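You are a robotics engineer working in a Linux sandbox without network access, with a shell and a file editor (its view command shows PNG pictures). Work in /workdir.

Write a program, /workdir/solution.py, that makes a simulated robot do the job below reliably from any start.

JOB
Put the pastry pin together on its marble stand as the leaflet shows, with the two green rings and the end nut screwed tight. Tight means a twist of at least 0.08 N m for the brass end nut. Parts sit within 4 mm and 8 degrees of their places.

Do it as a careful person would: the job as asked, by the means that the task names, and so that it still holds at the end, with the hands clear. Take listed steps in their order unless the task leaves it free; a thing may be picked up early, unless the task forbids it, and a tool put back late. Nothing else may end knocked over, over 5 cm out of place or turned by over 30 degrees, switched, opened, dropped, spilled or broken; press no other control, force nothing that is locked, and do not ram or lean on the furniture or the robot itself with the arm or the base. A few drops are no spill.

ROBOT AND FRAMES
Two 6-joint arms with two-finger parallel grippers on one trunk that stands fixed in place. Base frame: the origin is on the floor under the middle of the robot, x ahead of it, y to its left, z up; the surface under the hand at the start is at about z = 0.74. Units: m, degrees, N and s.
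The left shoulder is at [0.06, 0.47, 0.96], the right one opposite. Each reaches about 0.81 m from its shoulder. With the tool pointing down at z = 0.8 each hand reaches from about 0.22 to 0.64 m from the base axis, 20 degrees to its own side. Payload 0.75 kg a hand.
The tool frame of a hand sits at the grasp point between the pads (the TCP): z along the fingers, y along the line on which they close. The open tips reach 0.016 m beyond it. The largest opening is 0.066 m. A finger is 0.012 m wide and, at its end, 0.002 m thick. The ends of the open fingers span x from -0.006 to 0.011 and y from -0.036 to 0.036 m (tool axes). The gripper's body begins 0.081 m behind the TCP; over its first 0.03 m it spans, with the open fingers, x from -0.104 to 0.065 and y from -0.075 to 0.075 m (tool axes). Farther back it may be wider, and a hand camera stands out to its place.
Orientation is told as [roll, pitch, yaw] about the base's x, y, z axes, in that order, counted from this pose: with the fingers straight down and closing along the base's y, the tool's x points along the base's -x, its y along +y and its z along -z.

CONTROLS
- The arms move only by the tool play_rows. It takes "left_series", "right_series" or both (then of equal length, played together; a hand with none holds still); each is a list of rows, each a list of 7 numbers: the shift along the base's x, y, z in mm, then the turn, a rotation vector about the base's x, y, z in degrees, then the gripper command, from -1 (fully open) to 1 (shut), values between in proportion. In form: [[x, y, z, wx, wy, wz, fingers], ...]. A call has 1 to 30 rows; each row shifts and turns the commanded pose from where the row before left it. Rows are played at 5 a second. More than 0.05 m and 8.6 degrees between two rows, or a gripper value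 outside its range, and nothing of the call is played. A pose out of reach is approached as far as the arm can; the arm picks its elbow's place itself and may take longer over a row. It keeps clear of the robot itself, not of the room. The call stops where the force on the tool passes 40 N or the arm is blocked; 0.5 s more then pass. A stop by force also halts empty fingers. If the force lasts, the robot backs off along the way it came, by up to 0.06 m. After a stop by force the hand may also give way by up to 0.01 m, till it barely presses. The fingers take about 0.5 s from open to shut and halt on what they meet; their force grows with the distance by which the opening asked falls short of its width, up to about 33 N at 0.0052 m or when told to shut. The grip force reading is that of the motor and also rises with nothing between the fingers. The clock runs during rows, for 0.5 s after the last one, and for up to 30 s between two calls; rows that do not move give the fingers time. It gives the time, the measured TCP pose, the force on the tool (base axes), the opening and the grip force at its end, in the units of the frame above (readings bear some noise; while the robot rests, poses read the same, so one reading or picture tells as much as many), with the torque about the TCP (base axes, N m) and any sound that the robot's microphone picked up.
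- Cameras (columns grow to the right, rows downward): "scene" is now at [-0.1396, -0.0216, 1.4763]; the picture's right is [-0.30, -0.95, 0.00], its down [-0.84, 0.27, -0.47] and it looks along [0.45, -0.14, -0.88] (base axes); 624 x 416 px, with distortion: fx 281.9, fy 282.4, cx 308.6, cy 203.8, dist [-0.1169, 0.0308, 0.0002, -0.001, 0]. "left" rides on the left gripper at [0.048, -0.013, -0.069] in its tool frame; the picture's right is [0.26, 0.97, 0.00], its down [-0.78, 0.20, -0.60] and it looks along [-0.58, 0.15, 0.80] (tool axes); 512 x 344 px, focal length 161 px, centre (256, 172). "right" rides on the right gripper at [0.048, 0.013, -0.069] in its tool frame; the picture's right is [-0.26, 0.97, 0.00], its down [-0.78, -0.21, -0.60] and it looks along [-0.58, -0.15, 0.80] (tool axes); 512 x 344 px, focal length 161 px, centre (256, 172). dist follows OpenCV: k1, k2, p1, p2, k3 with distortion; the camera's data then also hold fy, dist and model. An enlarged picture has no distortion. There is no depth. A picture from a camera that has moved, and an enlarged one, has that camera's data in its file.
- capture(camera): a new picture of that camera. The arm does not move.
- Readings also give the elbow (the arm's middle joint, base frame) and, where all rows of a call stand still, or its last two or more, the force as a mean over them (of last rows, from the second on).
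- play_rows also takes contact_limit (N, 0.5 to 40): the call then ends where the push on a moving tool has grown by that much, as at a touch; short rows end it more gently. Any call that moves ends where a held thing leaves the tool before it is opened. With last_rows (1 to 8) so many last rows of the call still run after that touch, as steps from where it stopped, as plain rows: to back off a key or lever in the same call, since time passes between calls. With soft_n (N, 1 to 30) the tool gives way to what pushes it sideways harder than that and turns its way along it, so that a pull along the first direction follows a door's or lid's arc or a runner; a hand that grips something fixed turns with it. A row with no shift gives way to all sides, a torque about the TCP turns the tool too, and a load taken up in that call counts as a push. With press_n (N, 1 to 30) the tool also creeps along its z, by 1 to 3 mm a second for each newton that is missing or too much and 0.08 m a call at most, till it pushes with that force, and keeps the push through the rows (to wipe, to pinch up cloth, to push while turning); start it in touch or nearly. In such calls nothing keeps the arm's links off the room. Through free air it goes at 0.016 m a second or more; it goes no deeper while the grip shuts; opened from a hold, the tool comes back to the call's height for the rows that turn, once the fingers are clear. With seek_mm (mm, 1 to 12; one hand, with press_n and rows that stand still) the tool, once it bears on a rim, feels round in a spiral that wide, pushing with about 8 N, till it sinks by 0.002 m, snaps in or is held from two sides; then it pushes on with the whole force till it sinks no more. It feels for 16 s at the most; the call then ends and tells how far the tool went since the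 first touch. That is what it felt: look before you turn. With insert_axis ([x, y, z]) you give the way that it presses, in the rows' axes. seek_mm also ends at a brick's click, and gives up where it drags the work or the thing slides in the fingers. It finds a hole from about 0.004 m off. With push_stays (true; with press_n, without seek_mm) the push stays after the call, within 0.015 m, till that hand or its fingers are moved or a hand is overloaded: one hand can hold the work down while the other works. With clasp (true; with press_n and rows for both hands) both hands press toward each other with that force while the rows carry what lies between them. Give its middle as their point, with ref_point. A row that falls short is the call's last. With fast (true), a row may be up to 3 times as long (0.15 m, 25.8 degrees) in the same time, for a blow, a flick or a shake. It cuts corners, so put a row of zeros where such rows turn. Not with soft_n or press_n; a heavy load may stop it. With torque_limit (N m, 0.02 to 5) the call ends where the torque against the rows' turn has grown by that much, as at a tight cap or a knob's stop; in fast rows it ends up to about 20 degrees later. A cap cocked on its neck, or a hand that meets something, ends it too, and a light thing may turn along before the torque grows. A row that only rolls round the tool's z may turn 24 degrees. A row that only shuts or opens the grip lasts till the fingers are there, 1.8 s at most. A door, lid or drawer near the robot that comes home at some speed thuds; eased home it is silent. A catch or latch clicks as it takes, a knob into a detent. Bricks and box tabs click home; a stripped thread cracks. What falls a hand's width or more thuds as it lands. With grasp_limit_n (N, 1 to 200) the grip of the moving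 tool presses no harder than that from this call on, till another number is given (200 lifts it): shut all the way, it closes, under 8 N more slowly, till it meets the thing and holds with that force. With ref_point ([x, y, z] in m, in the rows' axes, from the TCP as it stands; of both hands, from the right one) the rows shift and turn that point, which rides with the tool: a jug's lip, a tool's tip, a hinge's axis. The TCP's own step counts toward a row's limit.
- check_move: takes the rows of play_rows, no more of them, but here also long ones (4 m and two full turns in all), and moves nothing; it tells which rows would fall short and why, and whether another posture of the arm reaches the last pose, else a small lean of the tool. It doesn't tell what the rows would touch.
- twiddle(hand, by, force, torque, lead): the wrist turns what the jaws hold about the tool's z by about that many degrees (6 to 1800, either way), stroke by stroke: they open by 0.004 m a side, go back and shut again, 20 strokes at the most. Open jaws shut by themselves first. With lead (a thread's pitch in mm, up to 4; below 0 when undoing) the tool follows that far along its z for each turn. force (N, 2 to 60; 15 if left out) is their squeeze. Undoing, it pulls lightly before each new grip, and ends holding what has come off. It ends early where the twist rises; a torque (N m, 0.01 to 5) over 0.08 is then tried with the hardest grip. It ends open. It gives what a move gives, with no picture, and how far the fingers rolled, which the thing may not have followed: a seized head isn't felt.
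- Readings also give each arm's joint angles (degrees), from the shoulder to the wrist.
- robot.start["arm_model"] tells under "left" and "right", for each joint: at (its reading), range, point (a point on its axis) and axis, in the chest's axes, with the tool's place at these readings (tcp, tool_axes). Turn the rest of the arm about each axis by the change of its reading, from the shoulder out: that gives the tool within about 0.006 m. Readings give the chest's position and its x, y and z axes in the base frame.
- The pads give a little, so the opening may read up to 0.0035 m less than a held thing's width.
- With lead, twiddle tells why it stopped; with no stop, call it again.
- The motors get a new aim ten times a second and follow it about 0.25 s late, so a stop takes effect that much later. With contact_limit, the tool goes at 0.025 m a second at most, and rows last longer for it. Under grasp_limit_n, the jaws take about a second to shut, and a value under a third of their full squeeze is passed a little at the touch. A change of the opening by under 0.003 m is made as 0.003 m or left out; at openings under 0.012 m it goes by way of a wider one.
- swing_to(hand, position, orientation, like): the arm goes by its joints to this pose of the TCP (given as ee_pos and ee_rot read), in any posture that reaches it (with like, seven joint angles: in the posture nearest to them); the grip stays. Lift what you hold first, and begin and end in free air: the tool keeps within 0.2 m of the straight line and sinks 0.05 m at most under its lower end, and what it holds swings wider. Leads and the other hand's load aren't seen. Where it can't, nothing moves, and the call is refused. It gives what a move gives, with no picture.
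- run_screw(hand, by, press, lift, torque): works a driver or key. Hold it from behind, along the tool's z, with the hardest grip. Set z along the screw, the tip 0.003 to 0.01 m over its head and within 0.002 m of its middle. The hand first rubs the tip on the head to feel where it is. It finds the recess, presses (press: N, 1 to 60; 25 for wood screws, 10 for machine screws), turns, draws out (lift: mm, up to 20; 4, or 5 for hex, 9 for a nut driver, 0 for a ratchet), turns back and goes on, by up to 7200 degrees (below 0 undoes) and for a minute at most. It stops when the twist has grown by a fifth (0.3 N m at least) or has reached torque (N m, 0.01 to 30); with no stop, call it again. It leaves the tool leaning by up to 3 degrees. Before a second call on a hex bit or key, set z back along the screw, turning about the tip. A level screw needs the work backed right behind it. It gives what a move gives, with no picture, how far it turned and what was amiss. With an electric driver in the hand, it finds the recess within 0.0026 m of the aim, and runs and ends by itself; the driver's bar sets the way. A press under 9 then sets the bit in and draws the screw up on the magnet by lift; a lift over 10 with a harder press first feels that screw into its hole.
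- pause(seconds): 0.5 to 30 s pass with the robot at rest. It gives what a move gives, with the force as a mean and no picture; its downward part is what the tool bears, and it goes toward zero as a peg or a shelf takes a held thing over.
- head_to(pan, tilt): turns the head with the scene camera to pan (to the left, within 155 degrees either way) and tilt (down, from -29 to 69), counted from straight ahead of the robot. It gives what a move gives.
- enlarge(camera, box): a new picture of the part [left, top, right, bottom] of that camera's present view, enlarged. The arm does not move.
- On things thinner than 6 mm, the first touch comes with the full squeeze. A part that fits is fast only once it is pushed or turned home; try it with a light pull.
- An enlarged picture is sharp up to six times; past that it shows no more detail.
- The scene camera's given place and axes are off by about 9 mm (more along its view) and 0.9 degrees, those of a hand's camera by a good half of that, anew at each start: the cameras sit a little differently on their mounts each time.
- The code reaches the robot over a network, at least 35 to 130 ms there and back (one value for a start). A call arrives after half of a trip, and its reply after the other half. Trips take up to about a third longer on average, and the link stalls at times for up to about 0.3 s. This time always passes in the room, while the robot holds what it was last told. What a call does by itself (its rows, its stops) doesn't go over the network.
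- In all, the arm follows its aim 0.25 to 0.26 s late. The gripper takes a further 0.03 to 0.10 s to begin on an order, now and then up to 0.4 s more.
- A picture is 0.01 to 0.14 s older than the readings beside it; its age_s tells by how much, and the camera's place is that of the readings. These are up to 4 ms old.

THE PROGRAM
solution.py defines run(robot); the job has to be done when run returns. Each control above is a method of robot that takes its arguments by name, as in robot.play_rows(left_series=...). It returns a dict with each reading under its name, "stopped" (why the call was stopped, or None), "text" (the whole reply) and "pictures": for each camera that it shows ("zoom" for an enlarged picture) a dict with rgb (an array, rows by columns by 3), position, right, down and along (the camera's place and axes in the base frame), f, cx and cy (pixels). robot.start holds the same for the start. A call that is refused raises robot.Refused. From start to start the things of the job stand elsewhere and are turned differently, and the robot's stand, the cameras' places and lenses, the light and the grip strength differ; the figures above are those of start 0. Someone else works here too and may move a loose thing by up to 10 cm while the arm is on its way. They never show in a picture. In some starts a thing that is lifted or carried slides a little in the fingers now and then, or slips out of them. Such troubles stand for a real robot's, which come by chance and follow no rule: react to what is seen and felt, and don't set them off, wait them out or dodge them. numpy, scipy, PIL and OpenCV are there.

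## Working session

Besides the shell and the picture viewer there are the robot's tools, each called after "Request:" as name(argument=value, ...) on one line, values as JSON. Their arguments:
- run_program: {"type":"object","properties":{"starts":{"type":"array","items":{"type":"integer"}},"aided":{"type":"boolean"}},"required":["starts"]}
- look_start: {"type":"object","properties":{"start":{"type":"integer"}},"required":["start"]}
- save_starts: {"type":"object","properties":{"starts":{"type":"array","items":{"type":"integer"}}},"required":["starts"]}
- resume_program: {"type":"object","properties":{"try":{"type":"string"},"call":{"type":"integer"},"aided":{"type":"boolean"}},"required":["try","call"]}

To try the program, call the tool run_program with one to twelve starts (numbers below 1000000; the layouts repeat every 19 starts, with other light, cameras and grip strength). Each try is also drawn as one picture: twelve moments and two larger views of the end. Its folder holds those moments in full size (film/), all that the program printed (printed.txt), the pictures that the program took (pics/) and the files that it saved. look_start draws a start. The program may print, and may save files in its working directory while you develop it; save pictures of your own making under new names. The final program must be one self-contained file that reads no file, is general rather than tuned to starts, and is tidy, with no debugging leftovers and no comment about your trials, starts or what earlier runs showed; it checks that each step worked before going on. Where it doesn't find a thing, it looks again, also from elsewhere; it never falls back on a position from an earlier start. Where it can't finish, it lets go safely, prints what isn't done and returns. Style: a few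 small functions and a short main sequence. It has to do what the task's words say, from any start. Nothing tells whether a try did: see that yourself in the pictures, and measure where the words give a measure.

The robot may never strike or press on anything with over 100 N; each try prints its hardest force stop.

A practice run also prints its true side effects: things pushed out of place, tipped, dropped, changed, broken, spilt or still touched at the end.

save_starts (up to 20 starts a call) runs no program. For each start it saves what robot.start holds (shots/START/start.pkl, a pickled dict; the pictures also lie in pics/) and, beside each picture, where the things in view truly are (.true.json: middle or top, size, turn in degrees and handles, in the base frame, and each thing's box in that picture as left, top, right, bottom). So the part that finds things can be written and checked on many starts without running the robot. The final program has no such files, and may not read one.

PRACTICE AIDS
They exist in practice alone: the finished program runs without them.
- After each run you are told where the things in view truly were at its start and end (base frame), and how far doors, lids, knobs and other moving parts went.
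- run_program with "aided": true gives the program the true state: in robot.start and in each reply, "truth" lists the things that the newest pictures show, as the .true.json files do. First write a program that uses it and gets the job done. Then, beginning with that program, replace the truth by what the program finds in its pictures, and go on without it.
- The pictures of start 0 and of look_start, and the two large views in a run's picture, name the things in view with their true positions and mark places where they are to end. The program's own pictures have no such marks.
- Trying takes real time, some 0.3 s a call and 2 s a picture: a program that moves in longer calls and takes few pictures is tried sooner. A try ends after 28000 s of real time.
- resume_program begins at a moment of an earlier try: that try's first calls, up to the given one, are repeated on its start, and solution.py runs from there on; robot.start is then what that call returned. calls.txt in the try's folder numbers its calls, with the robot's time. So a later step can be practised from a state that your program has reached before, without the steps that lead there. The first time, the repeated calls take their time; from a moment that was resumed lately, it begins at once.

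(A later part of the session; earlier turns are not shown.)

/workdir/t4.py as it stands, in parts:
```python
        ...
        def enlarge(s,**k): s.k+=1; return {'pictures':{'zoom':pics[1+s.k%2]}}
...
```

```bash
cd /workdir; grep -n "^def shut" -A22 final_v3.py; grep -n "def set_fingers" -A16 final_v3.py; cat > src/x_r4.py <<'EOF'
import numpy as np
from scipy.spatial.transform import Rotation as Ro
def tool(r, h):
    return Ro.from_euler('xyz', r[h + '_ee_rot'], degrees=True).as_matrix() @ np.diag([-1, 1, -1])
ax = np.array([16, 169, 0.]); ax /= np.linalg.norm(ax)
def felt(r):
    out = []
    for h, depth, side in (('left', 0.012, 1), ('right', 0.008, -1)):
        lever = -tool(r, h)[:, 2] * depth
        out.append((np.array(r[h + '_torque']) + np.cross(lever, r[h + '_ft_force'])) @ ax * side)
    return out
def run(robot):
    r = robot.start
    def go(deg, g, n=1):
        nonlocal r
        r = robot.play_rows(right_series=[[0, 0, 0, *(ax * deg).tolist(), g]] * n, ref_point=(tool(r, 'right')[:, 2] * 0.008).tolist())
    for p in range(6):
        R0, L, Rr, A = tool(r, 'right'), [], [], []
        for k in range(20):
            go(-2.5, 1)
            f = felt(r); L.append(f[0]); Rr.append(f[1])
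            A.append(np.degrees(Ro.from_matrix(tool(r, 'right') @ R0.T).as_rotvec() @ ax))
        print('pass', p)
        print(' ang', np.round(A).astype(int).tolist())
        print(' L', np.round(np.array(L) * 100).astype(int).tolist())
        print(' R', np.round(np.array(Rr) * 100).astype(int).tolist())
        go(0, -0.2, 5); go(5, -0.2, 10); go(0, 1, 6)
        print(' width', r['right_gripper_width'], r['right_grasp_force'], r['left_grasp_force'])
EOF
cp src/x_r4.py solution.py
```

```text
1037:def shut(arm, grip, part):
1038-    arm.grip = grip
1039-    arm.set_fingers(0)
1040-    if not arm.holds():
1041-        raise Trouble(f'the {arm.name} hand has not got the {part.name}')
1042-
1043-
1044-def grasp(bench, course):
1045-    """Bring the open fingers round a part from above, looking at it on the way, and shut them."""
1046-    arm, part = course.arm, course.goal
1047-    doubt, part.doubt = part.doubt, None
1048-    arm.set_fingers(course.grip.opening)
1049-    travel(bench, arm, course.at(rise=50))
1050-    for reach, rise, within in ((20, 22, 3), (5, 0, 1.3)):
1051-        if part.on:
1052-            see_pin(bench, arm, reach / 2)
1053-        elif not bench.look(arm, [part], {part: doubt}, reach):
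1054-            place = part.pose[:3, 3]
1055-            bench.search(arm.view(place + SURVEYED[::50] / 4), part, place)
1056-            raise Trouble(f'the {part.name} is not where it was')
1057-        if arm.settle(course.at(rise=rise), within, stride=7) > 5:
1058-            raise Trouble(f'the way to the {part.name} is blocked')
1059-    shut(arm, course.grip, part)
387:    def set_fingers(self, opening):
388-        self.command = float(np.clip(1 - opening / 33, -1, 1))
389-        self.order('play_rows', **{self.name + '_series': [[0] * 6 + [self.command]] * 3})
390-
391-    def holds(self):
392-        return self.command == 1 and -5 < self.opening - self.grip.width < 2.5
393-
394-    def fingers(self):
395-        return Thing('fingers', finger_shape(self.opening), on=self)
396-
397-    def burden(self):
398-        """The room that the load takes up, in the tool's frame."""
399-        return Solid([carry(inv(self.pose) @ self.load.pose, self.load.shape.corners)])
400-
401-    def hand(self):
402-        return [self.fingers(), Thing('hand', BULK, on=self)]
403-
```

Request:
resume_program(try="076_start3019", call=966, aided=true)

```text
start 3019: the program ran to its end; ended at 2103 s after 138 calls; force stops 0; side effects: pin axle is still touched; pin nut is still touched; picture: runs/087_start3019/film.png
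truly, at the start (base frame, m): marble pin stand middle [0.519, 0.092, 0.762], turned -95.0 degrees; pin barrel middle [0.416, 0.021, 0.781], turned -179.0 degrees; green gauge ring middle [0.523, -0.095, 0.744], turned -128.0 degrees; green gauge ring middle [0.438, -0.27, 0.744], turned -138.0 degrees; handled axle middle [0.349, -0.03, 0.766], turned 87.0 degrees; loose pin handle middle [0.381, 0.221, 0.775], turned -34.0 degrees; brass end nut middle [0.46, 0.223, 0.749], turned -48.0 degrees; notched rest middle [0.387, -0.03, 0.754], turned -89.0 degrees; orange gauge ring middle [0.525, -0.245, 0.744], turned -90.0 degrees; tamarind ball middle [0.44, 0.317, 0.755], turned -97.0 degrees; orange gauge ring middle [0.525, 0.215, 0.744], turned -90.0 degrees; pastry pin leaflet middle [0.696, -0.011, 0.873], turned -86.0 degrees
truly, at the end (base frame, m): marble pin stand middle [0.519, 0.092, 0.762], turned -95.0 degrees; pin barrel middle [0.52, 0.094, 0.79], turned -5.0 degrees; green gauge ring middle [0.512, 0.01, 0.789], turned -5.0 degrees; green gauge ring middle [0.527, 0.178, 0.789], turned 175.0 degrees; handled axle middle [0.52, 0.097, 0.79], turned -5.0 degrees; loose pin handle middle [0.531, 0.219, 0.789], turned 175.0 degrees; brass end nut middle [0.535, 0.262, 0.79], turned -5.0 degrees; coconut tart middle [0.525, 0.317, 0.751], turned -90.0 degrees; orange gauge ring middle [0.525, 0.215, 0.744], turned -90.0 degrees; pink coconut square middle [0.61, 0.317, 0.754], turned -83.0 degrees; tamarind ball middle [0.44, 0.317, 0.755], turned -97.0 degrees; coconut drop middle [0.525, 0.393, 0.754], turned -90.0 degrees; notched rest middle [0.392, -0.025, 0.754], turned -88.0 degrees; pink coconut square middle [0.61, 0.393, 0.754], turned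 -83.0 degrees; coconut tart middle [0.44, 0.393, 0.751], turned -97.0 degrees; pastry pin leaflet middle [0.696, -0.011, 0.873], turned -86.0 degrees
pass 0
 ang [-2, -4, -7, -9, -12, -14, -17, -19, -22, -24, -27, -29, -31, -34, -36, -39, -41, -44, -47, -49]
 L [-1, -4, -3, -2, -3, -7, -12, -12, -12, -13, -14, -8, -11, -9, -11, -3, -9, 1, 5, -2]
 R [-35, -31, -23, -23, -22, -25, -33, -31, -30, -29, -30, -26, -27, -19, -19, -15, -14, -9, -13, -11]
 width 0.024 19.9 20.1
pass 1
 ang [-2, -4, -7, -9, -12, -15, -17, -20, -22, -24, -27, -29, -32, -34, -37, -40, -42, -45, -47, -50]
 L [-7, -4, -4, -5, -4, -3, -3, -2, -8, -4, 0, -4, 0, -3, 0, -3, -3, -3, 2, -4]
 R [-28, -32, -30, -27, -28, -21, -27, -24, -23, -25, -20, -20, -19, -18, -13, -11, -15, -13, -13, -15]
 width 0.0241 20.7 20.0
pass 2
 ang [-2, -5, -7, -9, -12, -14, -17, -19, -22, -24, -27, -29, -32, -35, -37, -40, -42, -45, -47, -50]
 L [-2, -4, -8, -4, -5, -4, -6, -7, -7, -1, -6, -2, 0, 2, -7, -4, 4, 3, -1, 0]
 R [-29, -27, -25, -27, -28, -21, -29, -25, -24, -23, -23, -22, -17, -16, -16, -10, -8, -14, -14, -6]
 width 0.0241 19.9 20.2
pass 3
 ang [-2, -5, -7, -9, -12, -15, -17, -19, -22, -24, -27, -29, -32, -34, -37, -40, -42, -45, -47, -50]
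 L [-7, -5, -6, -3, -5, 0, -6, -5, -3, -4, -4, -6, -8, -7, -1, -9, -10, 0, -1, 0]
 R [-29, -26, -21, -29, -24, -21, -18, -25, -20, -22, -22, -19, -14, -16, -15, -13, -9, -9, -16, -18]
 width 0.024 20.2 19.5
pass 4
 ang [-2, -5, -7, -9, -12, -14, -17, -19, -22, -24, -27, -29, -32, -35, -37, -40, -42, -45, -47, -50]
 L [-6, -6, -8, -4, -7, -4, -5, -3, -3, -8, -2, -4, -9, -8, -4, 1, 1, -2, -3, -4]
 R [-20, -23, -21, -22, -24, -23, -21, -21, -22, -21, -25, -14, -19, -17, -9, -12, -6, -11, -13, -9]
 width 0.0242 20.2 20.2
pass 5
 ang [-2, -4, -7, -9, -12, -14, -17, -19, -22, -24, -27, -29, -32, -34, -37, -39, -42, -44, -47, -50]
 L [-7, -7, -5, -3, -7, -4, -5, -1, -3, -4, 0, -2, -2, -7, -5, -7, -6, -4, -3, -2]
 R [-29, -31, -25, -28, -24, -19, -22, -22, -21, -19, -17, -15, -14, -15, -16, -14, -7, -9, -10, -13]
 width 0.0241 19.6 20.0
```

```bash
cd /workdir; cp final_v3.py solution.py
```

```text
(no output)
```

```bash
cd /workdir; grep -n "grasp_limit\|torque_limit\|twiddle" final_v3.py; sed -n 1,140p final_v3.py
```

```text
"""Put the pastry pin together on its stand.

Lengths are in mm, angles in degrees, and poses are 4 x 4 matrices in the base frame.
Every part is found by fitting a model of its edges to the pictures.
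"""
from contextlib import suppress
from functools import partial

import cv2
import numpy as np
from numpy.linalg import inv, norm
from scipy.linalg import block_diag
from scipy.spatial import ConvexHull, cKDTree
from scipy.spatial.transform import Rotation

TABLE = 740.0
DECK_FRONT, DECK_TOP = 205, 838


class Trouble(Exception):
    """A step could not be done."""


# ---------------------------------------------------------------- geometry

def unit(v):
    return v / np.maximum(norm(v, axis=-1, keepdims=True), 1e-12)


def pose(position, rotation=np.eye(3)):
    matrix = np.eye(4)
    matrix[:3, :3], matrix[:3, 3] = rotation, position
    return matrix


def shift(x=0, y=0, z=0):
    return pose([x, y, z])


def twist(six):
    return pose(six[:3], cv2.Rodrigues(np.radians(np.array(six[3:], float)))[0])


def turn(x=0, y=0, z=0):
    return twist([0, 0, 0, x, y, z])


def gap(start, end):
    """The shift and the rotation vector that take one pose to another."""
    spin = Rotation.from_matrix(end[:3, :3] @ start[:3, :3].T)
    return np.r_[end[:3, 3] - start[:3, 3], spin.as_rotvec(degrees=True)]


def nudged(start, six):
    return pose(start[:3, 3] + six[:3], twist(six)[:3, :3] @ start[:3, :3])


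def carry(matrix, points):
    return points @ matrix[:3, :3].T + matrix[:3, 3]


def grid(*axes):
    return np.stack(np.meshgrid(*axes), -1).reshape(-1, len(axes)).astype(float)


def spread(*sigmas):
    return np.diag(np.array(sigmas, float) ** 2)


def pivots(frame, angles):
    """The moves that turn things about the y of this frame."""
    return [frame @ turn(y=angle) @ inv(frame) for angle in angles]


def lying(height, heading):
    """The pose of a thing whose z is level and whose y points up."""
    return shift(z=TABLE + height) @ turn(z=heading + 90) @ turn(x=90)


# ---------------------------------------------------------------- shapes

class Lathe:
    """A body turned about z, given by the (z, radius) corners of its outside and its bore."""

    def __init__(self, outer, bore=()):
        self.outer, self.bore = np.array(outer, float), np.array(bore, float).reshape(-1, 2)
        self.corners = np.vstack([self.circle(z, r, 12)[0] for z, r in self.outer])
        levels = np.arange(self.outer[0, 0], self.outer[-1, 0], 8)
        self.cloud = np.vstack([self.corners] + [self.circle(z, np.interp(z, *self.outer.T), 12)[0] for z in levels])

    @staticmethod
    def circle(z, radius, count):
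        angle = np.arange(count) * 2 * np.pi / count
        c, s = np.cos(angle), np.sin(angle)
        return np.c_[c * radius, s * radius, 0 * c + z], np.c_[-s, c, 0 * c]

    def edges(self, eye):
        """Points on the rims and on the outline as seen from eye, with their directions."""
        found = [self.circle(z, r, int(16 + 1.5 * r)) for z, r in np.vstack([self.outer, self.bore]) if r]
        for (z0, r0), (z1, r1) in zip(self.outer, self.outer[1:]):
            if r0 == r1 and z1 - z0 > 3:
                z = np.linspace(z0, z1, int(6 + (z1 - z0) / 5))[1:-1]
                for sign in (1, -1):
                    angle = np.arctan2(eye[1], eye[0]) + sign * np.arccos(r0 / max(r0, norm(eye[:2])))
                    found.append((grid([r0 * np.cos(angle)], [r0 * np.sin(angle)], z), grid([0], [0], 0 * z + 1)))
        return [np.vstack(column) for column in zip(*found)]

    def hides(self, eye, points):
        """Which points lie behind the body; each ray is sampled where it crosses the bounding cylinder."""
        rays = eye - points + 1e-6
        square = (rays[:, :2] ** 2).sum(1)
        middle = -(points * rays)[:, :2].sum(1) / square
        half = np.sqrt((middle ** 2 + (self.outer[:, 1].max() ** 2 - (points[:, :2] ** 2).sum(1)) / square).clip(0))
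        low, high = np.sort((self.outer[[0, -1], 0] - points[:, 2:]) / rays[:, 2:]).T
        first, last = np.maximum(middle - half, low).clip(0, 1), np.minimum(middle + half, high).clip(0, 1)
        steps = first[:, None] + (last - first)[:, None] * np.linspace(0.1, 1, 30) ** 2
        along = points[:, None] + rays[:, None] * steps[..., None]
        radius, z = norm(along[..., :2], axis=2), along[..., 2]
        inside = (z > self.outer[0, 0] + 0.1) & (z < self.outer[-1, 0] - 0.1)
        inside &= radius < np.interp(z, *self.outer.T) - 0.1
        if len(self.bore):
            inside &= radius > np.interp(z, *self.bore.T) + 0.1
        return inside.any(1)


class Solid:
    """A body made of convex pieces, with the straight edges by which it is known."""

    def __init__(self, pieces, lines=(), cloud=None):
        self.pieces = [np.array(piece, float) for piece in pieces]
        self.corners = np.vstack(self.pieces)
        self.planes = [np.unique(ConvexHull(piece).equations.round(6), axis=0) for piece in self.pieces]
        self.points = self.directions = np.zeros((0, 3))
        for a, b in np.array(lines, float):
            steps = np.linspace(0, 1, int(min(6 + norm(b - a) / 4, 40)))[1:-1, None]
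            self.points = np.vstack([self.points, a + steps * (b - a)])
            self.directions = np.vstack([self.directions, 0 * steps + unit(b - a)])
        self.cloud = self.points if cloud is None else cloud

    def edges(self, eye):
```

```bash
cd /workdir; sed -n 200,480p final_v3.py; for d in runs/075_* runs/076_*; do echo -n "$d "; tail -1 $d/printed.txt; done
```

```text
NUT = Lathe([(0, 13.1), (10.2, 13.1), (14.2, 10.9), (18, 0)], [(0, 5.5), (1.2, 4.3), (12, 4.3), (12.1, 0)])
BULK = Solid([grid([-28, 24], [-75, 75], [-110, -81]), grid([40, 66], [-24, 24], [-90, -65]),
              grid([-104, -58], [-23, 23], [-130, -90]), grid([-25, 25], [-30, 30], [-230, -110])])


# ---------------------------------------------------------------- the arms

UPPER_ARM, FOREARM, HAND = np.array([59.55, 0, 300]), 300, 199.7
LOWEST = np.array([-170, -99, 16, -170, 12, -170])
HIGHEST = np.array([170, 66, 173, 170, 121, 170])
SAG, FRICTION = np.array([[0, -1.0, -0.47, 0, -0.08, 0], [0.27, 0.66, 0.44, 0.1, 0.1, 0.18]])
AIM_NOISE = np.array([0.12, 0.12, 0.17, 0.25, 0.16, 0.28])
LOCAL_ERROR = (0.7, 0.7, 0.7, 0.2, 0.2, 0.2)
ARM_ERROR = spread(*[2] * 6, 15, 15, 8, *LOCAL_ERROR)
CAMERA_MOUNT = {'right': [47.8, 12.65, -69.7, -25.67, -33.38, 100.8],
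                'left': [47.8, -12.65, -69.7, -31.14, -23.99, 72.44]}


def smooth(path, most):
    """Whether all postures of the path exist, and no joint turns by more than this from one to the next."""
    return all(q is not None for q in path) and abs(np.diff(path, axis=0)).max() < most


class Arm:
    """An arm that makes up for the errors of its readings and for the friction in its joints.

    `error` holds what the pictures tell about the readings: six joint offsets, a shift of
    the shoulder, and a small twist of the tool that is good near the last picture only.
    `lead` holds, for each joint, how far its aim must lie ahead: for sag and for friction.
    """

    def __init__(self, robot, name, pair):
        self.robot, self.name, self.pair, self.side = robot, name, pair, 1 if name == 'left' else -1
        pair.append(self)
        chest = pose(np.array(robot.start['chest position']) * 1000, np.array(robot.start['chest axes']).T)
        self.shoulder = chest @ pose(np.array(robot.start['arm_model'][name]['point'][1]) * 1000)
        self.signs = np.array([-self.side, 1, 1, -self.side, 1, -self.side])
        self.home = np.array([0, -20, 118, 0, 80, 0.0])
        self.error, self.doubt = np.zeros(15), ARM_ERROR
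        self.lead = np.c_[SAG, FRICTION]
        self.lead_doubt = np.array([np.diag([0.25, w / 5]) ** 2 for w in FRICTION])
        self.command, self.load, self.grip, self.way_back = -1, None, None, None
        self.calibrated = self.aim_known = False
        self.read(robot.start)
        self.sent, self.seen_from = self.forward(self.joints), self.joints
        self.camera = Thing(name, place=twist(CAMERA_MOUNT[name]), on=self)

    def forward(self, q):
        upper = turn(z=q[0]) @ turn(y=q[1])
        wrist = upper @ pose(UPPER_ARM) @ turn(y=q[2]) @ shift(z=FOREARM)
        return self.shoulder @ wrist @ turn(z=q[3]) @ turn(y=q[4]) @ turn(z=q[5]) @ shift(z=HAND)

    def tool_at(self, q):
        return pose(self.error[6:9]) @ self.forward(q + self.error[:6]) @ twist(self.error[9:])

    @property
    def pose(self):
        return self.tool_at(self.joints)

    def solve(self, target):
        """The joint readings at which the tool truly has this pose; None if out of reach."""
        wrist = inv(self.shoulder) @ pose(-self.error[6:9]) @ target @ inv(twist(self.error[9:])) @ shift(z=-HAND)
        (x, y, z), upper = wrist[:3, 3], norm(UPPER_ARM)
        cosine = (x * x + y * y + z * z - upper ** 2 - FOREARM ** 2) / (2 * upper * FOREARM)
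        if abs(cosine) >= 1:
            return None
        bend, kink = np.arccos(cosine), np.arctan2(UPPER_ARM[0], UPPER_ARM[2])
        lean = np.arctan2(np.hypot(x, y), z) - np.arctan2(FOREARM * np.sin(bend), upper + FOREARM * cosine)
        q = np.degrees([np.arctan2(y, x), lean - kink, bend + kink])
        m = turn(y=-q[1] - q[2]) @ turn(z=-q[0]) @ wrist
        rest = np.arctan2([m[1, 2], np.hypot(m[0, 2], m[1, 2]), m[2, 1]], [m[0, 2], m[2, 2], -m[2, 0]])
        q = np.r_[q, np.degrees(rest)] - self.error[:6]
        return q if (q > LOWEST).all() and (q < HIGHEST).all() else None

    def read(self, reply):
        """Take in a reply; the tool's position is read more finely than the joints and refines them."""
        q = np.delete(reply[self.name + '_joint angles'], 2) * self.signs
        tool = self.forward(q)
        slope = np.array([self.forward(q + d)[:3, 3] - tool[:3, 3] for d in np.eye(6) * 0.01]).T * 100
        miss = np.array(reply[self.name + '_ee_pos']) * 1000 - tool[:3, 3]
        self.joints = q + slope.T @ np.linalg.solve(slope @ slope.T + np.eye(3), miss)
        self.opening = reply[self.name + '_gripper_width'] * 1000
        self.reply = reply

    def order(self, control, **arguments):
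        """Work one of the robot's controls; its reply tells about both arms."""
        reply = getattr(self.robot, control)(**arguments)
        for arm in self.pair:
            arm.read(reply)
        return reply

    def play(self, aims):
        """Send the joints through these aims."""
        for first in range(0, len(aims), 30):
            rows, sent = [], self.sent
            for aim in aims[first:first + 30]:
                step = gap(sent, self.forward(aim))
                step = np.r_[step[:3].round(1), step[3:].round(2)]
                sent = nudged(sent, step)
                rows.append([*map(float, step), self.command])
            reply = self.order('play_rows', **{self.name + '_series': rows})
            self.sent = sent
            if reply['stopped'] or 'out of reach' in reply['text']:
                self.sent, self.aim_known = self.forward(self.joints), False
                raise Trouble(f'the {self.name} arm was stopped: {reply["stopped"] or "out of reach"}')

    def follow(self, path, learn=True):
        """Move along a path of joint readings, each joint's aim leading it by its friction."""
        sag, friction = self.lead.T
        ways, way = [], np.zeros(6)
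        for step in np.diff([self.joints, *path], axis=0):
            way = np.where(abs(step) > 0.02, np.sign(step), way)
            ways.append(way)
        aims = [q + sag + friction * w for q, w in zip([self.joints, *path], [ways[0], *ways])]
        moved = norm(path[-1] - self.joints)
        self.play([*aims[len(path) == 1:], aims[-1], aims[-1]])
        if learn and self.aim_known:
            self.learn_lead(aims[-1] - self.joints, way, moved)

    def learn_lead(self, needed, way, moved):
        for j, doubt in enumerate(self.lead_doubt):
            doubt += np.diag([min(0.02 + 0.006 * moved, 0.3), min(0.005 + 0.001 * moved, 0.03)]) ** 2
            if way[j]:
                row = np.array([1, way[j]])
                gain = doubt @ row / (row @ doubt @ row + AIM_NOISE[j] ** 2)
                self.lead[j] += gain * (needed[j] - row @ self.lead[j])
                doubt -= np.outer(gain, row @ doubt)
        self.lead[:, 1] = self.lead[:, 1].clip(0.3 * FRICTION, 2.5 * FRICTION)

    def relax(self):
        """Aim at the middle of the joints' friction, so that the arm does not creep while it waits."""
        self.play([self.joints + self.lead[:, 0]])

    def line(self, target, stride=10, learn=True):
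        """Move the tool straight to the target, about stride mm in a row."""
        start = self.pose
        whole = gap(start, target)
        count = max(1, int(norm(whole[:3]) / stride), int(norm(whole[3:]) / 3))
        path = [self.solve(nudged(start, whole * (k + 1) / count)) for k in range(count)]
        if not smooth([self.joints, *path], 45):
            raise Trouble(f'the {self.name} arm cannot reach along its way')
        self.follow(path, learn)

    def settle(self, target, within=1.0, stride=10):
        """Go to the target and correct until the tool is there or rests on something; returns the miss."""
        stuck = 0
        for _ in range(8):
            before = self.pose
            self.line(target, stride, learn=not stuck)
            miss = gap(self.pose, target)
            stuck += norm(gap(before, self.pose)[:3]) < 0.45
            if stuck > 1 or norm(miss[:3]) < within and norm(miss[3:]) < within * 0.6:
                break
        return norm(miss[:3])

    def drag(self, way, stride=2):
        """Shift the tool against friction: what it falls short by is added to the aim."""
        start, extra = self.pose, 1.5
        for _ in range(4):
            self.line(pose(way + unit(way) * extra) @ start, stride, learn=False)
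            short = (way - gap(start, self.pose)[:3]) @ unit(way)
            extra += min(short, 3)
            if short < 0.8:
                break
        self.relax()

    def sweep(self, stops):
        """The path through these postures; the tool's point goes straight wherever the joints can follow."""
        path = [self.joints]
        for stop in stops:
            way = stop - path[-1]
            pace = max(norm(gap(self.forward(q), self.forward(q + way / 20)) / ([28] * 3 + [6] * 3))
                       for q in np.linspace(path[-1], stop, 8))
            even = np.linspace(path[-1], stop, int(pace * 20) + 2)
            points = np.linspace(self.tool_at(path[-1])[:3, 3], self.tool_at(stop)[:3, 3], len(even))
            straight = [self.solve(pose(point, self.tool_at(q)[:3, :3])) for point, q in zip(points, even)]
            path += list(straight if smooth(straight, 12) else even)[1:]
        return path[1:]

    def swing_home(self):
        """Swing to the home posture; this also tells the program where the robot's aim lies."""
        tool = self.forward(self.home)
        angles = Rotation.from_matrix((tool @ turn(y=180))[:3, :3]).as_euler('xyz', degrees=True)
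        self.order('swing_to', hand=self.name, position=(tool[:3, 3] / 1000).tolist(), orientation=angles.tolist(),
                   like=np.insert(self.home * self.signs, 2, 0).tolist())
        self.sent, self.aim_known = tool, True

    def set_fingers(self, opening):
        self.command = float(np.clip(1 - opening / 33, -1, 1))
        self.order('play_rows', **{self.name + '_series': [[0] * 6 + [self.command]] * 3})

    def holds(self):
        return self.command == 1 and -5 < self.opening - self.grip.width < 2.5

    def fingers(self):
        return Thing('fingers', finger_shape(self.opening), on=self)

    def burden(self):
        """The room that the load takes up, in the tool's frame."""
        return Solid([carry(inv(self.pose) @ self.load.pose, self.load.shape.corners)])

    def hand(self):
        return [self.fingers(), Thing('hand', BULK, on=self)]

    def view(self, points, screens=()):
        """A picture of these points from the hand's camera."""
        kept = np.exp(-norm(self.joints - self.seen_from) / 60)
        fade = np.r_[np.ones(9), np.full(6, kept)]
        self.error, self.seen_from = self.error * fade, self.joints
        self.doubt = self.doubt * np.outer(fade, fade) + (1.02 - kept ** 2) * spread(*[0] * 9, *LOCAL_ERROR)
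        lens = self.robot.start['pictures'][self.name]
        picture = enlarged(self.robot, self.name, lens, carry(inv(self.camera.pose), points), 2.2)
        return View(self.camera, picture, [self.fingers(), *screens])


# ---------------------------------------------------------------- seeing

class Thing:
    """A shape that stands in the room or rides on another thing or on an arm.

    `doubt` tells in which ways its pose may vary as it rests; it is None while the thing has to be
    searched for. `rested` is where it was picked up.
    """

    def __init__(self, name, shape=None, place=np.eye(4), on=None):
        self.name, self.shape, self.local, self.on = name, shape, place, on
        self.error, self.doubt, self.rested = np.zeros(6), None, None

    @property
    def pose(self):
        return (self.on.pose @ self.local if self.on else self.local) @ twist(self.error)

    def put(self, place, on=None):
        self.local, self.on, self.error = inv(on.pose) @ place if on else place, on, np.zeros(6)


class View:
    """A picture without distortion, and the camera that took it."""

    def __init__(self, camera, picture, screens=()):
        self.camera, self.screens, self.rgb, self.focal = camera, list(screens), picture['rgb'], picture['f']
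        self.centre = np.array([picture['cx'], picture['cy']]) - 0.5
        self.size = np.array(self.rgb.shape[1::-1])
        self.image = cv2.GaussianBlur(np.sqrt(self.rgb.astype(np.float32) + 4) * 16, (0, 0), 0.8)
        self.maps = None

    def pixels(self, points):
        return points[..., :2] / np.maximum(points[..., 2:], 1) * self.focal + self.centre

    def project(self, points):
        return self.pixels(carry(inv(self.camera.pose), points))

    def sample(self, image, points):
        column, row = (self.project(points) + 0.5).astype(int).clip(0, self.size - 1).T
        return image[row, column]

    def outline(self, thing, others, border=-4):
        """The thing's edge points that nothing hides, in its own frame, and their normals in the picture."""
        eye, place = self.camera.pose[:3, 3], thing.pose
        points, directions = thing.shape.edges(carry(inv(place), eye))
        world = carry(place, points)
        pixels = self.project(world)
        along = unit(self.project(carry(place, points + directions * 0.1)) - pixels)
        seen = (pixels > -border).all(1) & (pixels < self.size + border).all(1)
        for other in {thing, *others, *self.screens}:
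            back = inv(other.pose)
            seen[seen] = ~other.shape.hides(carry(back, eye), carry(back, world[seen]))
        return points[seen], along[seen, ::-1] * [-1, 1]

    def match(self, pixels, normals, span):
        """How far along each normal the nearest clear edge lies, and how clear it is."""
        steps = np.arange(-span - 1, span + 1.5, 0.5)
        colours = 0
        for aside in (-1.5, 0, 1.5):
            spots = (pixels + aside * normals[:, ::-1] * [1, -1])[:, None] + steps[:, None] * normals[:, None]
            colours += cv2.remap(self.image, np.float32(spots), None, cv2.INTER_LINEAR, None, cv2.BORDER_REPLICATE)
        slope = norm(colours[:, 4:] - colours[:, :-4], axis=2) / 6
        before, here, after, steps = slope[:, :-2], slope[:, 1:-1], slope[:, 2:], steps[3:-3]
        merit = (here >= after) * (here > before) * np.sqrt(here) * np.exp(-2 * (steps / span) ** 2)
        best = np.arange(len(pixels)), merit.argmax(1)
        a, b, c = before[best], here[best], after[best]
runs/075_start3000 The pin is together; the nut took a twist of 0.12 N m.
runs/075_start3001 The pin is together; the nut took a twist of 0.18 N m.
runs/075_start3002 The pin is together; the nut took a twist of 0.19 N m.
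runs/075_start3003 The pin is together; the nut took a twist of 0.13 N m.
runs/075_start3004 The pin is together; the nut took a twist of 0.17 N m.
runs/075_start3005 The pin is together; the nut took a twist of 0.12 N m.
runs/075_start3006 The pin is together; the nut took a twist of 0.15 N m.
runs/075_start3007 The pin is together; the nut took a twist of 0.14 N m.
runs/075_start3008 The pin is together; the nut took a twist of 0.14 N m.
runs/075_start3009 The pin is together; the nut took a twist of 0.15 N m.
runs/075_start3010 The pin is together; the nut took a twist of 0.23 N m.
runs/075_start3011 The pin is together; the nut took a twist of 0.15 N m.
runs/076_start3012 The pin is together; the nut took a twist of 0.14 N m.
runs/076_start3013 The pin is together; the nut took a twist of 0.12 N m.
runs/076_start3014 The pin is together; the nut took a twist of 0.13 N m.
runs/076_start3015 The pin is together; the nut took a twist of 0.18 N m.
runs/076_start3016 The pin is together; the nut took a twist of 0.22 N m.
runs/076_start3017 The pin is together; the nut took a twist of 0.14 N m.
runs/076_start3018 The pin is together; the nut took a twist of 0.22 N m.
runs/076_start3019 The pin is together; the nut took a twist of 0.13 N m.
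runs/076_start3020 The pin is together; the nut took a twist of 0.20 N m.
runs/076_start3021 The pin is together; the nut took a twist of 0.11 N m.
runs/076_start3022 The pin is together; the nut took a twist of 0.13 N m.
runs/076_start3023 The pin is together; the nut took a twist of 0.18 N m.
```

```bash
cd /workdir; sed -n 150,201p final_v3.py; grep -n "^class Grip" -A22 final_v3.py; cat src/x_t.py; sed -n 1225,1240p final_v3.py
```

```text
            hidden |= np.maximum(enter, 0) < np.minimum(leave, 1)
        return hidden

    def distances(self, points):
        """How near the points come to each piece."""
        return np.array([(points @ p[:, :3].T + p[:, 3]).max(1).min(initial=99) for p in self.planes])


def stand_shape():
    pieces, lines = [grid([-36, 36], [0, 12.7], [-65, 65])], []
    rim = [(36, 65), (36, -65), (-36, -65), (-36, 65), (36, 65)]
    lines += [((a, y, b), (c, y, d)) for y in (2.9, 12.7) for (a, b), (c, d) in zip(rim, rim[1:])]
    vee = [(-32, 12.7), (-32, 43.2), (-27.2, 43.2), (0, 16), (27.2, 43.2), (32, 43.2), (32, 12.7)]
    for ends in ((36, 60), (-36, -60)):
        pieces += [[(x, y, z) for x, y in half + [(0, 12.7)] for z in ends] for half in (vee[:4], vee[3:])]
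        lines += [((*a, z), (*b, z)) for z in ends for a, b in zip(vee, vee[1:])]
        lines += [((*a, ends[0]), (*a, ends[1])) for a in vee[1:-1]]
    return Solid(pieces, lines)


def finger_shape(opening):
    marks = np.array([[9.0, 0.12, 15.84], [-0.8, 0, 15.41], [3.0, 1.58, -2.51], [-21.6, 4.96, -50],
                      [20.2, 3.62, -38], [13.1, 3.46, -45], [-12.6, 5.12, -52], [8.7, 0.79, 17],
                      [20.6, 21.87, -38]])
    body = np.vstack([grid([-0.8, 9], [0.3, 2], [15.5]), grid([-21, 24], [5.3, 24], [-48]),
                      grid([36], [6, 24], [-55]), grid([-20, 30], [7, 25], [-81])])
    pieces, lines = [], []
    for mirror in ([1, 1, 1], [1, -1, 1]):
        pieces.append((body + [0, opening / 2, 0]) * mirror)
        lines += list(((marks + [0, opening / 2, 0]) * mirror)[[[0, 1], [1, 3], [0, 4], [2, 5], [2, 6], [7, 8]]])
    return Solid(pieces, lines)


def leaflet_shape():
    """A card with a printed frame; it leans back by 30 degrees from its lower edge."""
    lean, lines = turn(z=30), []
    for y, z in ((2, 210), (2, -210), (9.5, 202), (9.5, -202)):
        lines += [((0, y, 0), (0, y, z)), ((0, y, z), (0, 70, z))]
    face = grid([0], np.arange(2, 307, 16), np.arange(-210, 211, 15))
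    return Solid([carry(lean, grid([0, -4], [2, 306], [-210, 210]))], carry(lean, np.array(lines)), carry(lean, face))


STAND, LEAFLET = stand_shape(), leaflet_shape()
SPIGOT = [(79, 23.9), (80, 23), (80.01, 15), (88.5, 15), (90, 13.5)]
BARREL = Lathe([(-z, r) for z, r in SPIGOT[::-1]] + SPIGOT, [(-90, 8), (-84, 4.4), (84, 4.4), (90, 8)])
RING = Lathe([(-4.5, 28), (4.5, 28)], [(-4.5, 16.7), (-3.2, 15.4), (3.2, 15.4), (4.5, 16.7)])
KNOB = [(0, 19), (5, 19), (5.01, 12.5), (67.7, 12.5), (70, 11)]
HANDLE = Lathe(KNOB, [(0, 7.3), (5, 4.5), (70, 4.5)])
AXLE = Lathe([(-260, 3), (-259, 4), (-0.01, 4)] + KNOB)
AXLE_END = Lathe([(-28, 4), (-0.01, 4)] + KNOB)
NUT = Lathe([(0, 13.1), (10.2, 13.1), (14.2, 10.9), (18, 0)], [(0, 5.5), (1.2, 4.3), (12, 4.3), (12.1, 0)])
BULK = Solid([grid([-28, 24], [-75, 75], [-110, -81]), grid([40, 66], [-24, 24], [-90, -65]),
986:class Grip:
987-    """A way to hold a part that is `width` wide at `station`; `penalty` counts against choosing it."""
988-
989-    def __init__(self, station, tilt, depth, width, opening, penalty=0):
990-        self.pose = hold(station, tilt, (3, 0, depth))
991-        self.depth, self.width, self.opening, self.penalty = depth, width, opening, penalty
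992-        lever = np.eye(6)
993-        lever[0, 4], lever[1, 3] = np.radians([-station, station])
994-        self.slack = lever @ spread(2, 0.6, 2, 0.5, 3, 0) @ lever.T
995-
996-
997-BARREL_GRIPS = [Grip(0, tilt, 5, 48, 66) for tilt in (72, 90, 108, -72, -90, -108)]
998-RING_GRIP = Grip(3, 30, 12, 56, 66)
999-ROD_GRIPS = [Grip(-28, tilt, 5, 8, 34, abs(tilt - 90) / 5) for tilt in (90, 70, 110)]
1000-HANDLE_GRIPS = [Grip(56, 50, 8, 25, 50)] + [Grip(40, tilt, 8, 25, 50, 15) for tilt in (50, 70, 90, 110)]
1001-NUT_GRIPS = [Grip(6.3, tilt, 12, 26, 48, abs(tilt - 35) / 2) for tilt in (35, 50, 15, 60)]
1002-MOVING_GRIPS = {HANDLE: [Grip(56, tilt, 8, 25, 50) for tilt in (50, 90, 130)],
1003-                NUT: [Grip(6.3, tilt, 12, 26, 48) for tilt in (35, 15, 85, 135)]}
1004-TURNING_GRIPS = [Grip(50, tilt, 8, 25, 40) for tilt in (95, 80, 65, 50)]
1005-PRESSING_GRIPS = [Grip(0, tilt, 15.5, 12, 40, (50 - tilt) / 2) for tilt in (50, 30)]
1006-MOST_COST, HANDY_HEADING = 70, 235
1007-
1008-

_turn = Crank.turn
STATE = dict(over=0, n=0)
ENOUGH_TWIST = 9
class Enough(Exception): pass
def cturn(self, push=0):
    b = self.bench
    shut(self.arm, self.arm.grip, b.axle)
    before = [self.felt(a) for a in b.arms]
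    self.swing(range(self.last - 1, -1, -1), -push, learn=False)
    f = [self.felt(a) for a in b.arms]
    r = self.arm.reply
    info = [r['left_grasp_force'], r['right_grasp_force'], round(r['left_gripper_width'] * 1000, 1), round(r['right_gripper_width'] * 1000, 1)]
    rot = gap(b.left.pose, STATE.setdefault('p', b.left.pose)).round(1)
    b.torques.append(np.mean(f))
    self.arm.set_fingers(self.arm.grip.opening)
    after = [self.felt(a) for a in b.arms]
    self.swing(range(1, self.last + 1))
    STATE['n'] += 1
    true = ''
    if STATE['n'] % 4 == 0:
        T = {n: np.array(t['centre']) * 1000 for t in b.robot.capture(camera='scene').get('truth', []) for n in ('barrel', 'axle', 'brass', 'stand', 'loose') if n in t['name']}
        ax = b.cradle.pose[:3, 2]
        if 'barrel' in T: true = ' '.join(f"{n} {((T[n] - T['barrel']) @ ax):.1f}" for n in T)
    print(STATE['n'], self.angle, push, 'before', np.round(before, 2), 'end', np.round(f, 2), 'after', np.round(after, 2), 'mean %.3f' % b.torques[-1], 'over %.3f' % (b.torques[-1] - np.median(b.torques)), info, rot, true, flush=True)
    if STATE['over'] or np.mean(b.torques[-2:]) - np.median(b.torques) > 0.11:
        STATE['over'] += 1
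        if STATE['over'] == 10: raise Enough
Crank.turn = cturn
_fit_nut = fit_nut
def fit_nut(bench):
    try: _fit_nut(bench)
    except Enough: pass
    except Trouble as t:
        if 'tight' not in str(t): raise
    print('limit', flush=True)
    bench.twist = 0.001
        taker.settle(behind(out), within=1.3 + out / 10, stride=6)
    shut(taker, RING_GRIP, ring)
    take_up(taker, ring)
    giver.load = taker.way_back = None
    giver.way_back = shift(y=45 * giver.side) @ giver.pose
    withdraw(bench, giver)


# ---------------------------------------------------------------- the steps

FREE_STROKES, ENOUGH_TWIST = 30, {2: 0.11, 8: 0.08}
HEAD_TILTS, MOST_STEPS, MOST_SETBACKS = (46, 50, 43), 36, 12


def move_aside(bench, part):
    """Move a small part to a free spot; one that has fallen over is laid so that it can be taken from behind."""
```

```bash
cd /workdir; ls runs/087_start3019 runs/087_start3019/film runs/076_start3019/pics | head -60; ls runs/076_start3019/pics | tail -12
```

```text
runs/076_start3019/pics:
000_left.json
000_left.png
000_right.json
000_right.png
000_scene.json
000_scene.png
002_scene.json
002_scene.png
005_left.json
005_left.png
009_right.json
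009_right.png
010_zoom.json
010_zoom.png
011_zoom.json
011_zoom.png
012_zoom.json
012_zoom.png
014_zoom.json
014_zoom.png
017_zoom.json
017_zoom.png
021_zoom.json
021_zoom.png
024_zoom.json
024_zoom.png
028_zoom.json
028_zoom.png
032_zoom.json
032_zoom.png
033_zoom.json
033_zoom.png
034_zoom.json
034_zoom.png
035_zoom.json
035_zoom.png
038_zoom.json
038_zoom.png
042_zoom.json
042_zoom.png
047_zoom.json
047_zoom.png
051_zoom.json
051_zoom.png
056_zoom.json
056_zoom.png
057_zoom.json
057_zoom.png
058_zoom.json
058_zoom.png
059_zoom.json
059_zoom.png
064_zoom.json
064_zoom.png
067_zoom.json
067_zoom.png
074_zoom.json
074_zoom.png
078_zoom.json
967_zoom.json
967_zoom.png
969_zoom.json
969_zoom.png
984_zoom.json
984_zoom.png
986_zoom.json
986_zoom.png
990_zoom.json
990_zoom.png
992_zoom.json
992_zoom.png
```

```bash
cd /workdir; md5sum solution.py final_v3.py; grep -n "^def hold" -A8 final_v3.py; cat > src/x_r5.py <<'EOF'
import numpy as np
from PIL import Image
from scipy.spatial.transform import Rotation as Ro
def tool(r, h):
    return Ro.from_euler('xyz', r[h + '_ee_rot'], degrees=True).as_matrix() @ np.diag([-1, 1, -1])
ax = np.array([16, 169, 0.]); ax /= np.linalg.norm(ax)
def felt(r, dr):
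    out = []
    for h, depth, side in (('left', 0.012, 1), ('right', dr / 1000, -1)):
        lever = -tool(r, h)[:, 2] * depth
        out.append((np.array(r[h + '_torque']) + np.cross(lever, r[h + '_ft_force'])) @ ax * side)
    return out
def run(robot):
    r = robot.start
    print('start grasp', r['left_grasp_force'], r['right_grasp_force'])
    depth = 0
    def go(deg, g, n=1):
        nonlocal r
        r = robot.play_rows(right_series=[[0, 0, 0, *(ax * deg).tolist(), g]] * n, ref_point=(tool(r, 'right')[:, 2] * (0.008 - 0.016 * SIGN - depth / 1000)).tolist())
    def move(v):
        nonlocal r
        r = robot.play_rows(right_series=[[*(np.array(v) / 3).tolist(), 0, 0, 0, -0.2]] * 3)
    SIGN = 0
    for name, deeper, along in (('same', 0, 0), ('same', 0, 0), ('deeper4', 4, 0), ('same', 0, 0), ('deeper4', 4, 0), ('same', 0, 0), ('shallow4', -4, 0), ('same', 0, 0), ('in12', 0, 12), ('same', 0, 0)):
        go(0, -0.2, 5)
        v = tool(r, 'right')[:, 2] * deeper + ax * along
        if deeper or along: move(v)
        depth = deeper
        go(-5, -0.2, 12); go(0, 1, 6)
        L, Rr, W = [], [], []
        for k in range(12):
            go(5, 1)
            f = felt(r, 8 - depth); L.append(f[0]); Rr.append(f[1]); W.append(r['right_gripper_width'])
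        print(name, 'grasp', r['right_grasp_force'], r['left_grasp_force'], r.get('sound'), r['stopped'], 'F', r['left_ft_force'], r['right_ft_force'])
        print(' L', np.round(np.array(L) * 100).astype(int).tolist(), round(np.mean(L[-6:]), 3))
        print(' R', np.round(np.array(Rr) * 100).astype(int).tolist(), round(np.mean(Rr[-6:]), 3))
        print(' W', np.round(np.array(W) * 1000, 1).tolist())
        if name != 'same' or not depth and k: robot.enlarge(camera='right', box=[130, 60, 400, 240])
        go(0, -0.2, 5)
        if deeper or along: move(-v)
        depth = 0
EOF
cp src/x_r5.py solution.py
```

```text
25059c189cb4978ee7e597474bb0a569  solution.py
25059c189cb4978ee7e597474bb0a569  final_v3.py
856:def hold(station, tilt, pinch=(2, 0, 12)):
857-    """A part's pose in the tool that pinches its axis at `station`, leaning from it by `tilt`."""
858-    return pose(pinch) @ turn(x=180) @ turn(y=tilt) @ shift(z=-station)
859-
860-
861-def clearance(tool, points, *solids):
862-    """The room round each piece of the solids, which are given in the tool's frame."""
863-    near = carry(inv(tool), points[norm(points - tool[:3, 3], axis=1) < 270])
864-    return np.concatenate([solid.distances(near) for solid in solids])
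--
1273:def hold_down(bench, arm):
1274-    """Press the barrel into the stand with the fingertips, so that it cannot slide."""
1275-    arm.set_fingers(40)
1276-    top = Thing('barrel', place=shift(y=29) @ turn(y=90 - 90 * arm.side) @ shift(z=42), on=bench.cradle)
1277-    course = easiest(Course(bench, arm, top, grip) for grip in PRESSING_GRIPS)
1278-    travel(bench, arm, course.at(rise=45))
1279-    see_pin(bench, arm, 10)
1280-    arm.set_fingers(course.grip.width)
1281-    arm.settle(shift(z=6) @ course.at(), within=2, stride=7)
```

Request:
resume_program(try="076_start3019", call=966, aided=true)

```text
start 3019: the program ran to its end; ended at 2161 s after 178 calls; force stops 0; side effects: pin axle is still touched; pin nut is still touched; picture: runs/088_start3019/film.png
truly, at the start (base frame, m): marble pin stand middle [0.519, 0.092, 0.762], turned -95.0 degrees; pin barrel middle [0.416, 0.021, 0.781], turned -179.0 degrees; green gauge ring middle [0.523, -0.095, 0.744], turned -128.0 degrees; green gauge ring middle [0.438, -0.27, 0.744], turned -138.0 degrees; handled axle middle [0.349, -0.03, 0.766], turned 87.0 degrees; loose pin handle middle [0.381, 0.221, 0.775], turned -34.0 degrees; brass end nut middle [0.46, 0.223, 0.749], turned -48.0 degrees; notched rest middle [0.387, -0.03, 0.754], turned -89.0 degrees; orange gauge ring middle [0.525, -0.245, 0.744], turned -90.0 degrees; tamarind ball middle [0.44, 0.317, 0.755], turned -97.0 degrees; orange gauge ring middle [0.525, 0.215, 0.744], turned -90.0 degrees; pastry pin leaflet middle [0.696, -0.011, 0.873], turned -86.0 degrees
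truly, at the end (base frame, m): marble pin stand middle [0.527, 0.091, 0.762], turned -91.0 degrees; pin barrel middle [0.527, 0.086, 0.79], turned -1.0 degrees; green gauge ring middle [0.526, 0.001, 0.789], turned -1.0 degrees; green gauge ring middle [0.529, 0.17, 0.79], turned 179.0 degrees; handled axle middle [0.528, 0.09, 0.789], turned -2.0 degrees; loose pin handle middle [0.531, 0.211, 0.789], turned 177.0 degrees; brass end nut middle [0.532, 0.255, 0.79], turned 0.0 degrees; coconut tart middle [0.525, 0.317, 0.751], turned -90.0 degrees; orange gauge ring middle [0.525, 0.215, 0.744], turned -90.0 degrees; pink coconut square middle [0.61, 0.317, 0.754], turned -83.0 degrees; tamarind ball middle [0.44, 0.317, 0.755], turned -97.0 degrees; notched rest middle [0.392, -0.025, 0.754], turned -88.0 degrees; coconut drop middle [0.525, 0.393, 0.754], turned -90.0 degrees; pink coconut square middle [0.61, 0.393, 0.754], turned -83.0 degrees; coconut tart middle [0.44, 0.393, 0.751], turned -97.0 degrees; pastry pin leaflet middle [0.696, -0.011, 0.873], turned -86.0 degrees
9.6 None None F [0.2, -1.2, -0.6] [-9.6, -6.6, 5.3]
 L [22, 15, 11, 8, 17, 15, 13, 10, 12, 18, 13, 15] 0.135
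 R [38, 26, 19, 18, 25, 28, 25, 20, 31, 34, 49, 33] 0.322
 W [24.4, 24.5, 24.5, 24.2, 24.2, 24.4, 24.5, 24.1, 24.2, 24.2, 24.1, 23.8]
same grasp 20.1 20.4 None None F [-0.3, -1.6, -0.8] [-9.0, -5.4, 2.9]
 L [12, 15, 11, 10, 23, 13, 15, 16, 17, 21, 15, 14] 0.165
 R [28, 27, 19, 18, 30, 27, 25, 24, 32, 45, 37, 36] 0.33
 W [24.2, 24.5, 24.5, 24.2, 24.2, 24.4, 24.5, 24.2, 24.1, 24.2, 24.2, 23.9]
deeper4 grasp 20.7 19.7 None None F [1.7, -1.3, -0.6] [-10.7, -6.9, 2.5]
 L [10, 15, 12, 8, 17, 16, 12, 11, 20, 19, 15, 16] 0.156
 R [35, 26, 19, 9, 30, 32, 26, 25, 32, 43, 33, 33] 0.32
 W [24.2, 24.6, 24.4, 24.2, 24.2, 24.2, 24.2, 24.2, 24.1, 24.2, 24.2, 24.2]
same grasp 19.1 20.4 None None F [0.4, -1.7, -0.7] [-8.8, -5.2, 1.7]
 L [18, 18, 7, 7, 16, 17, 16, 14, 17, 11, 20, 13] 0.15
 R [36, 28, 16, 19, 30, 28, 28, 18, 29, 38, 39, 41] 0.322
 W [24.4, 24.4, 24.5, 24.2, 24.2, 24.4, 24.5, 24.2, 24.2, 24.1, 24.2, 23.9]
deeper4 grasp 19.8 19.5 None None F [1.2, -1.5, -0.5] [-10.6, -6.7, 1.6]
 L [18, 12, 6, 7, 15, 18, 12, 7, 12, 17, 14, 13] 0.126
 R [32, 30, 19, 14, 29, 31, 28, 27, 25, 39, 33, 29] 0.302
 W [24.2, 24.6, 24.5, 24.2, 24.2, 24.2, 24.5, 24.4, 24.2, 24.2, 24.2, 24.2]
same grasp 20.0 20.2 None None F [-0.1, -2.5, -0.3] [-11.0, -6.0, 3.3]
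 L [16, 12, 11, 13, 18, 20, 14, 17, 14, 17, 16, 7] 0.141
 R [36, 28, 22, 19, 32, 31, 24, 24, 27, 44, 39, 32] 0.314
 W [24.2, 24.5, 24.5, 24.2, 24.2, 24.4, 24.5, 24.2, 24.2, 24.2, 24.2, 24.2]
shallow4 grasp 16.3 20.3 None None F [4.6, 0.2, 0.2] [-11.0, -9.9, 1.7]
 L [12, 10, 5, 3, 12, -4, 16, 14, 13, 12, 12, 11] 0.131
 R [29, 29, 22, 10, 23, 31, -14, 14, 16, 13, 21, 19] 0.114
 W [24.1, 24.2, 23.8, 23.9, 24.0, 2.8, 0.0, 0.0, 0.0, 0.0, 0.0, 0.0]
same grasp 15.8 20.2 None None F [1.2, 0.4, 0.1] [-10.6, -9.0, 1.5]
 L [7, 9, 4, 7, 6, 9, 8, 7, 6, 4, 4, 3] 0.053
 R [13, 9, 9, 11, 9, 8, 7, 10, 8, 16, 19, 16] 0.126
 W [0.0, 0.0, 0.0, 0.0, 0.0, 0.0, 0.0, 0.0, 0.0, 0.0, 0.0, 0.0]
in12 grasp 16.2 20.2 None None F [0.2, 1.0, -0.5] [-12.6, -11.0, 0.4]
 L [6, 11, 9, 6, 8, 8, 9, 7, 9, 5, 10, 5] 0.074
 R [15, 9, 8, 7, 7, 11, 2, 12, 13, 13, 14, 13] 0.111
 W [0.0, 0.0, 0.0, 0.0, 0.0, 0.0, 0.0, 0.0, 0.0, 0.0, 0.0, 0.0]
same grasp 16.0 19.7 None None F [-1.3, 0.1, -0.3] [-10.9, -9.8, 1.7]
 L [8, 11, 9, 8, 8, 2, 6, 8, 5, 2, 5, 6] 0.052
 R [16, 8, 9, 9, 5, 7, 6, 9, 9, 14, 11, 10] 0.098
 W [0.0, 0.0, 0.0, 0.0, 0.0, 0.0, 0.0, 0.0, 0.0, 0.0, 0.0, 0.0]
```

```bash
cd /workdir; cp final_v3.py solution.py; ls runs/088*/pics
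```

```text
1059_zoom.json
1059_zoom.png
1076_zoom.json
1076_zoom.png
1094_zoom.json
1094_zoom.png
1112_zoom.json
1112_zoom.png
1131_zoom.json
1131_zoom.png
1149_zoom.json
1149_zoom.png
1167_zoom.json
1167_zoom.png
1185_zoom.json
1185_zoom.png
1203_zoom.json
1203_zoom.png
1221_zoom.json
1221_zoom.png
```

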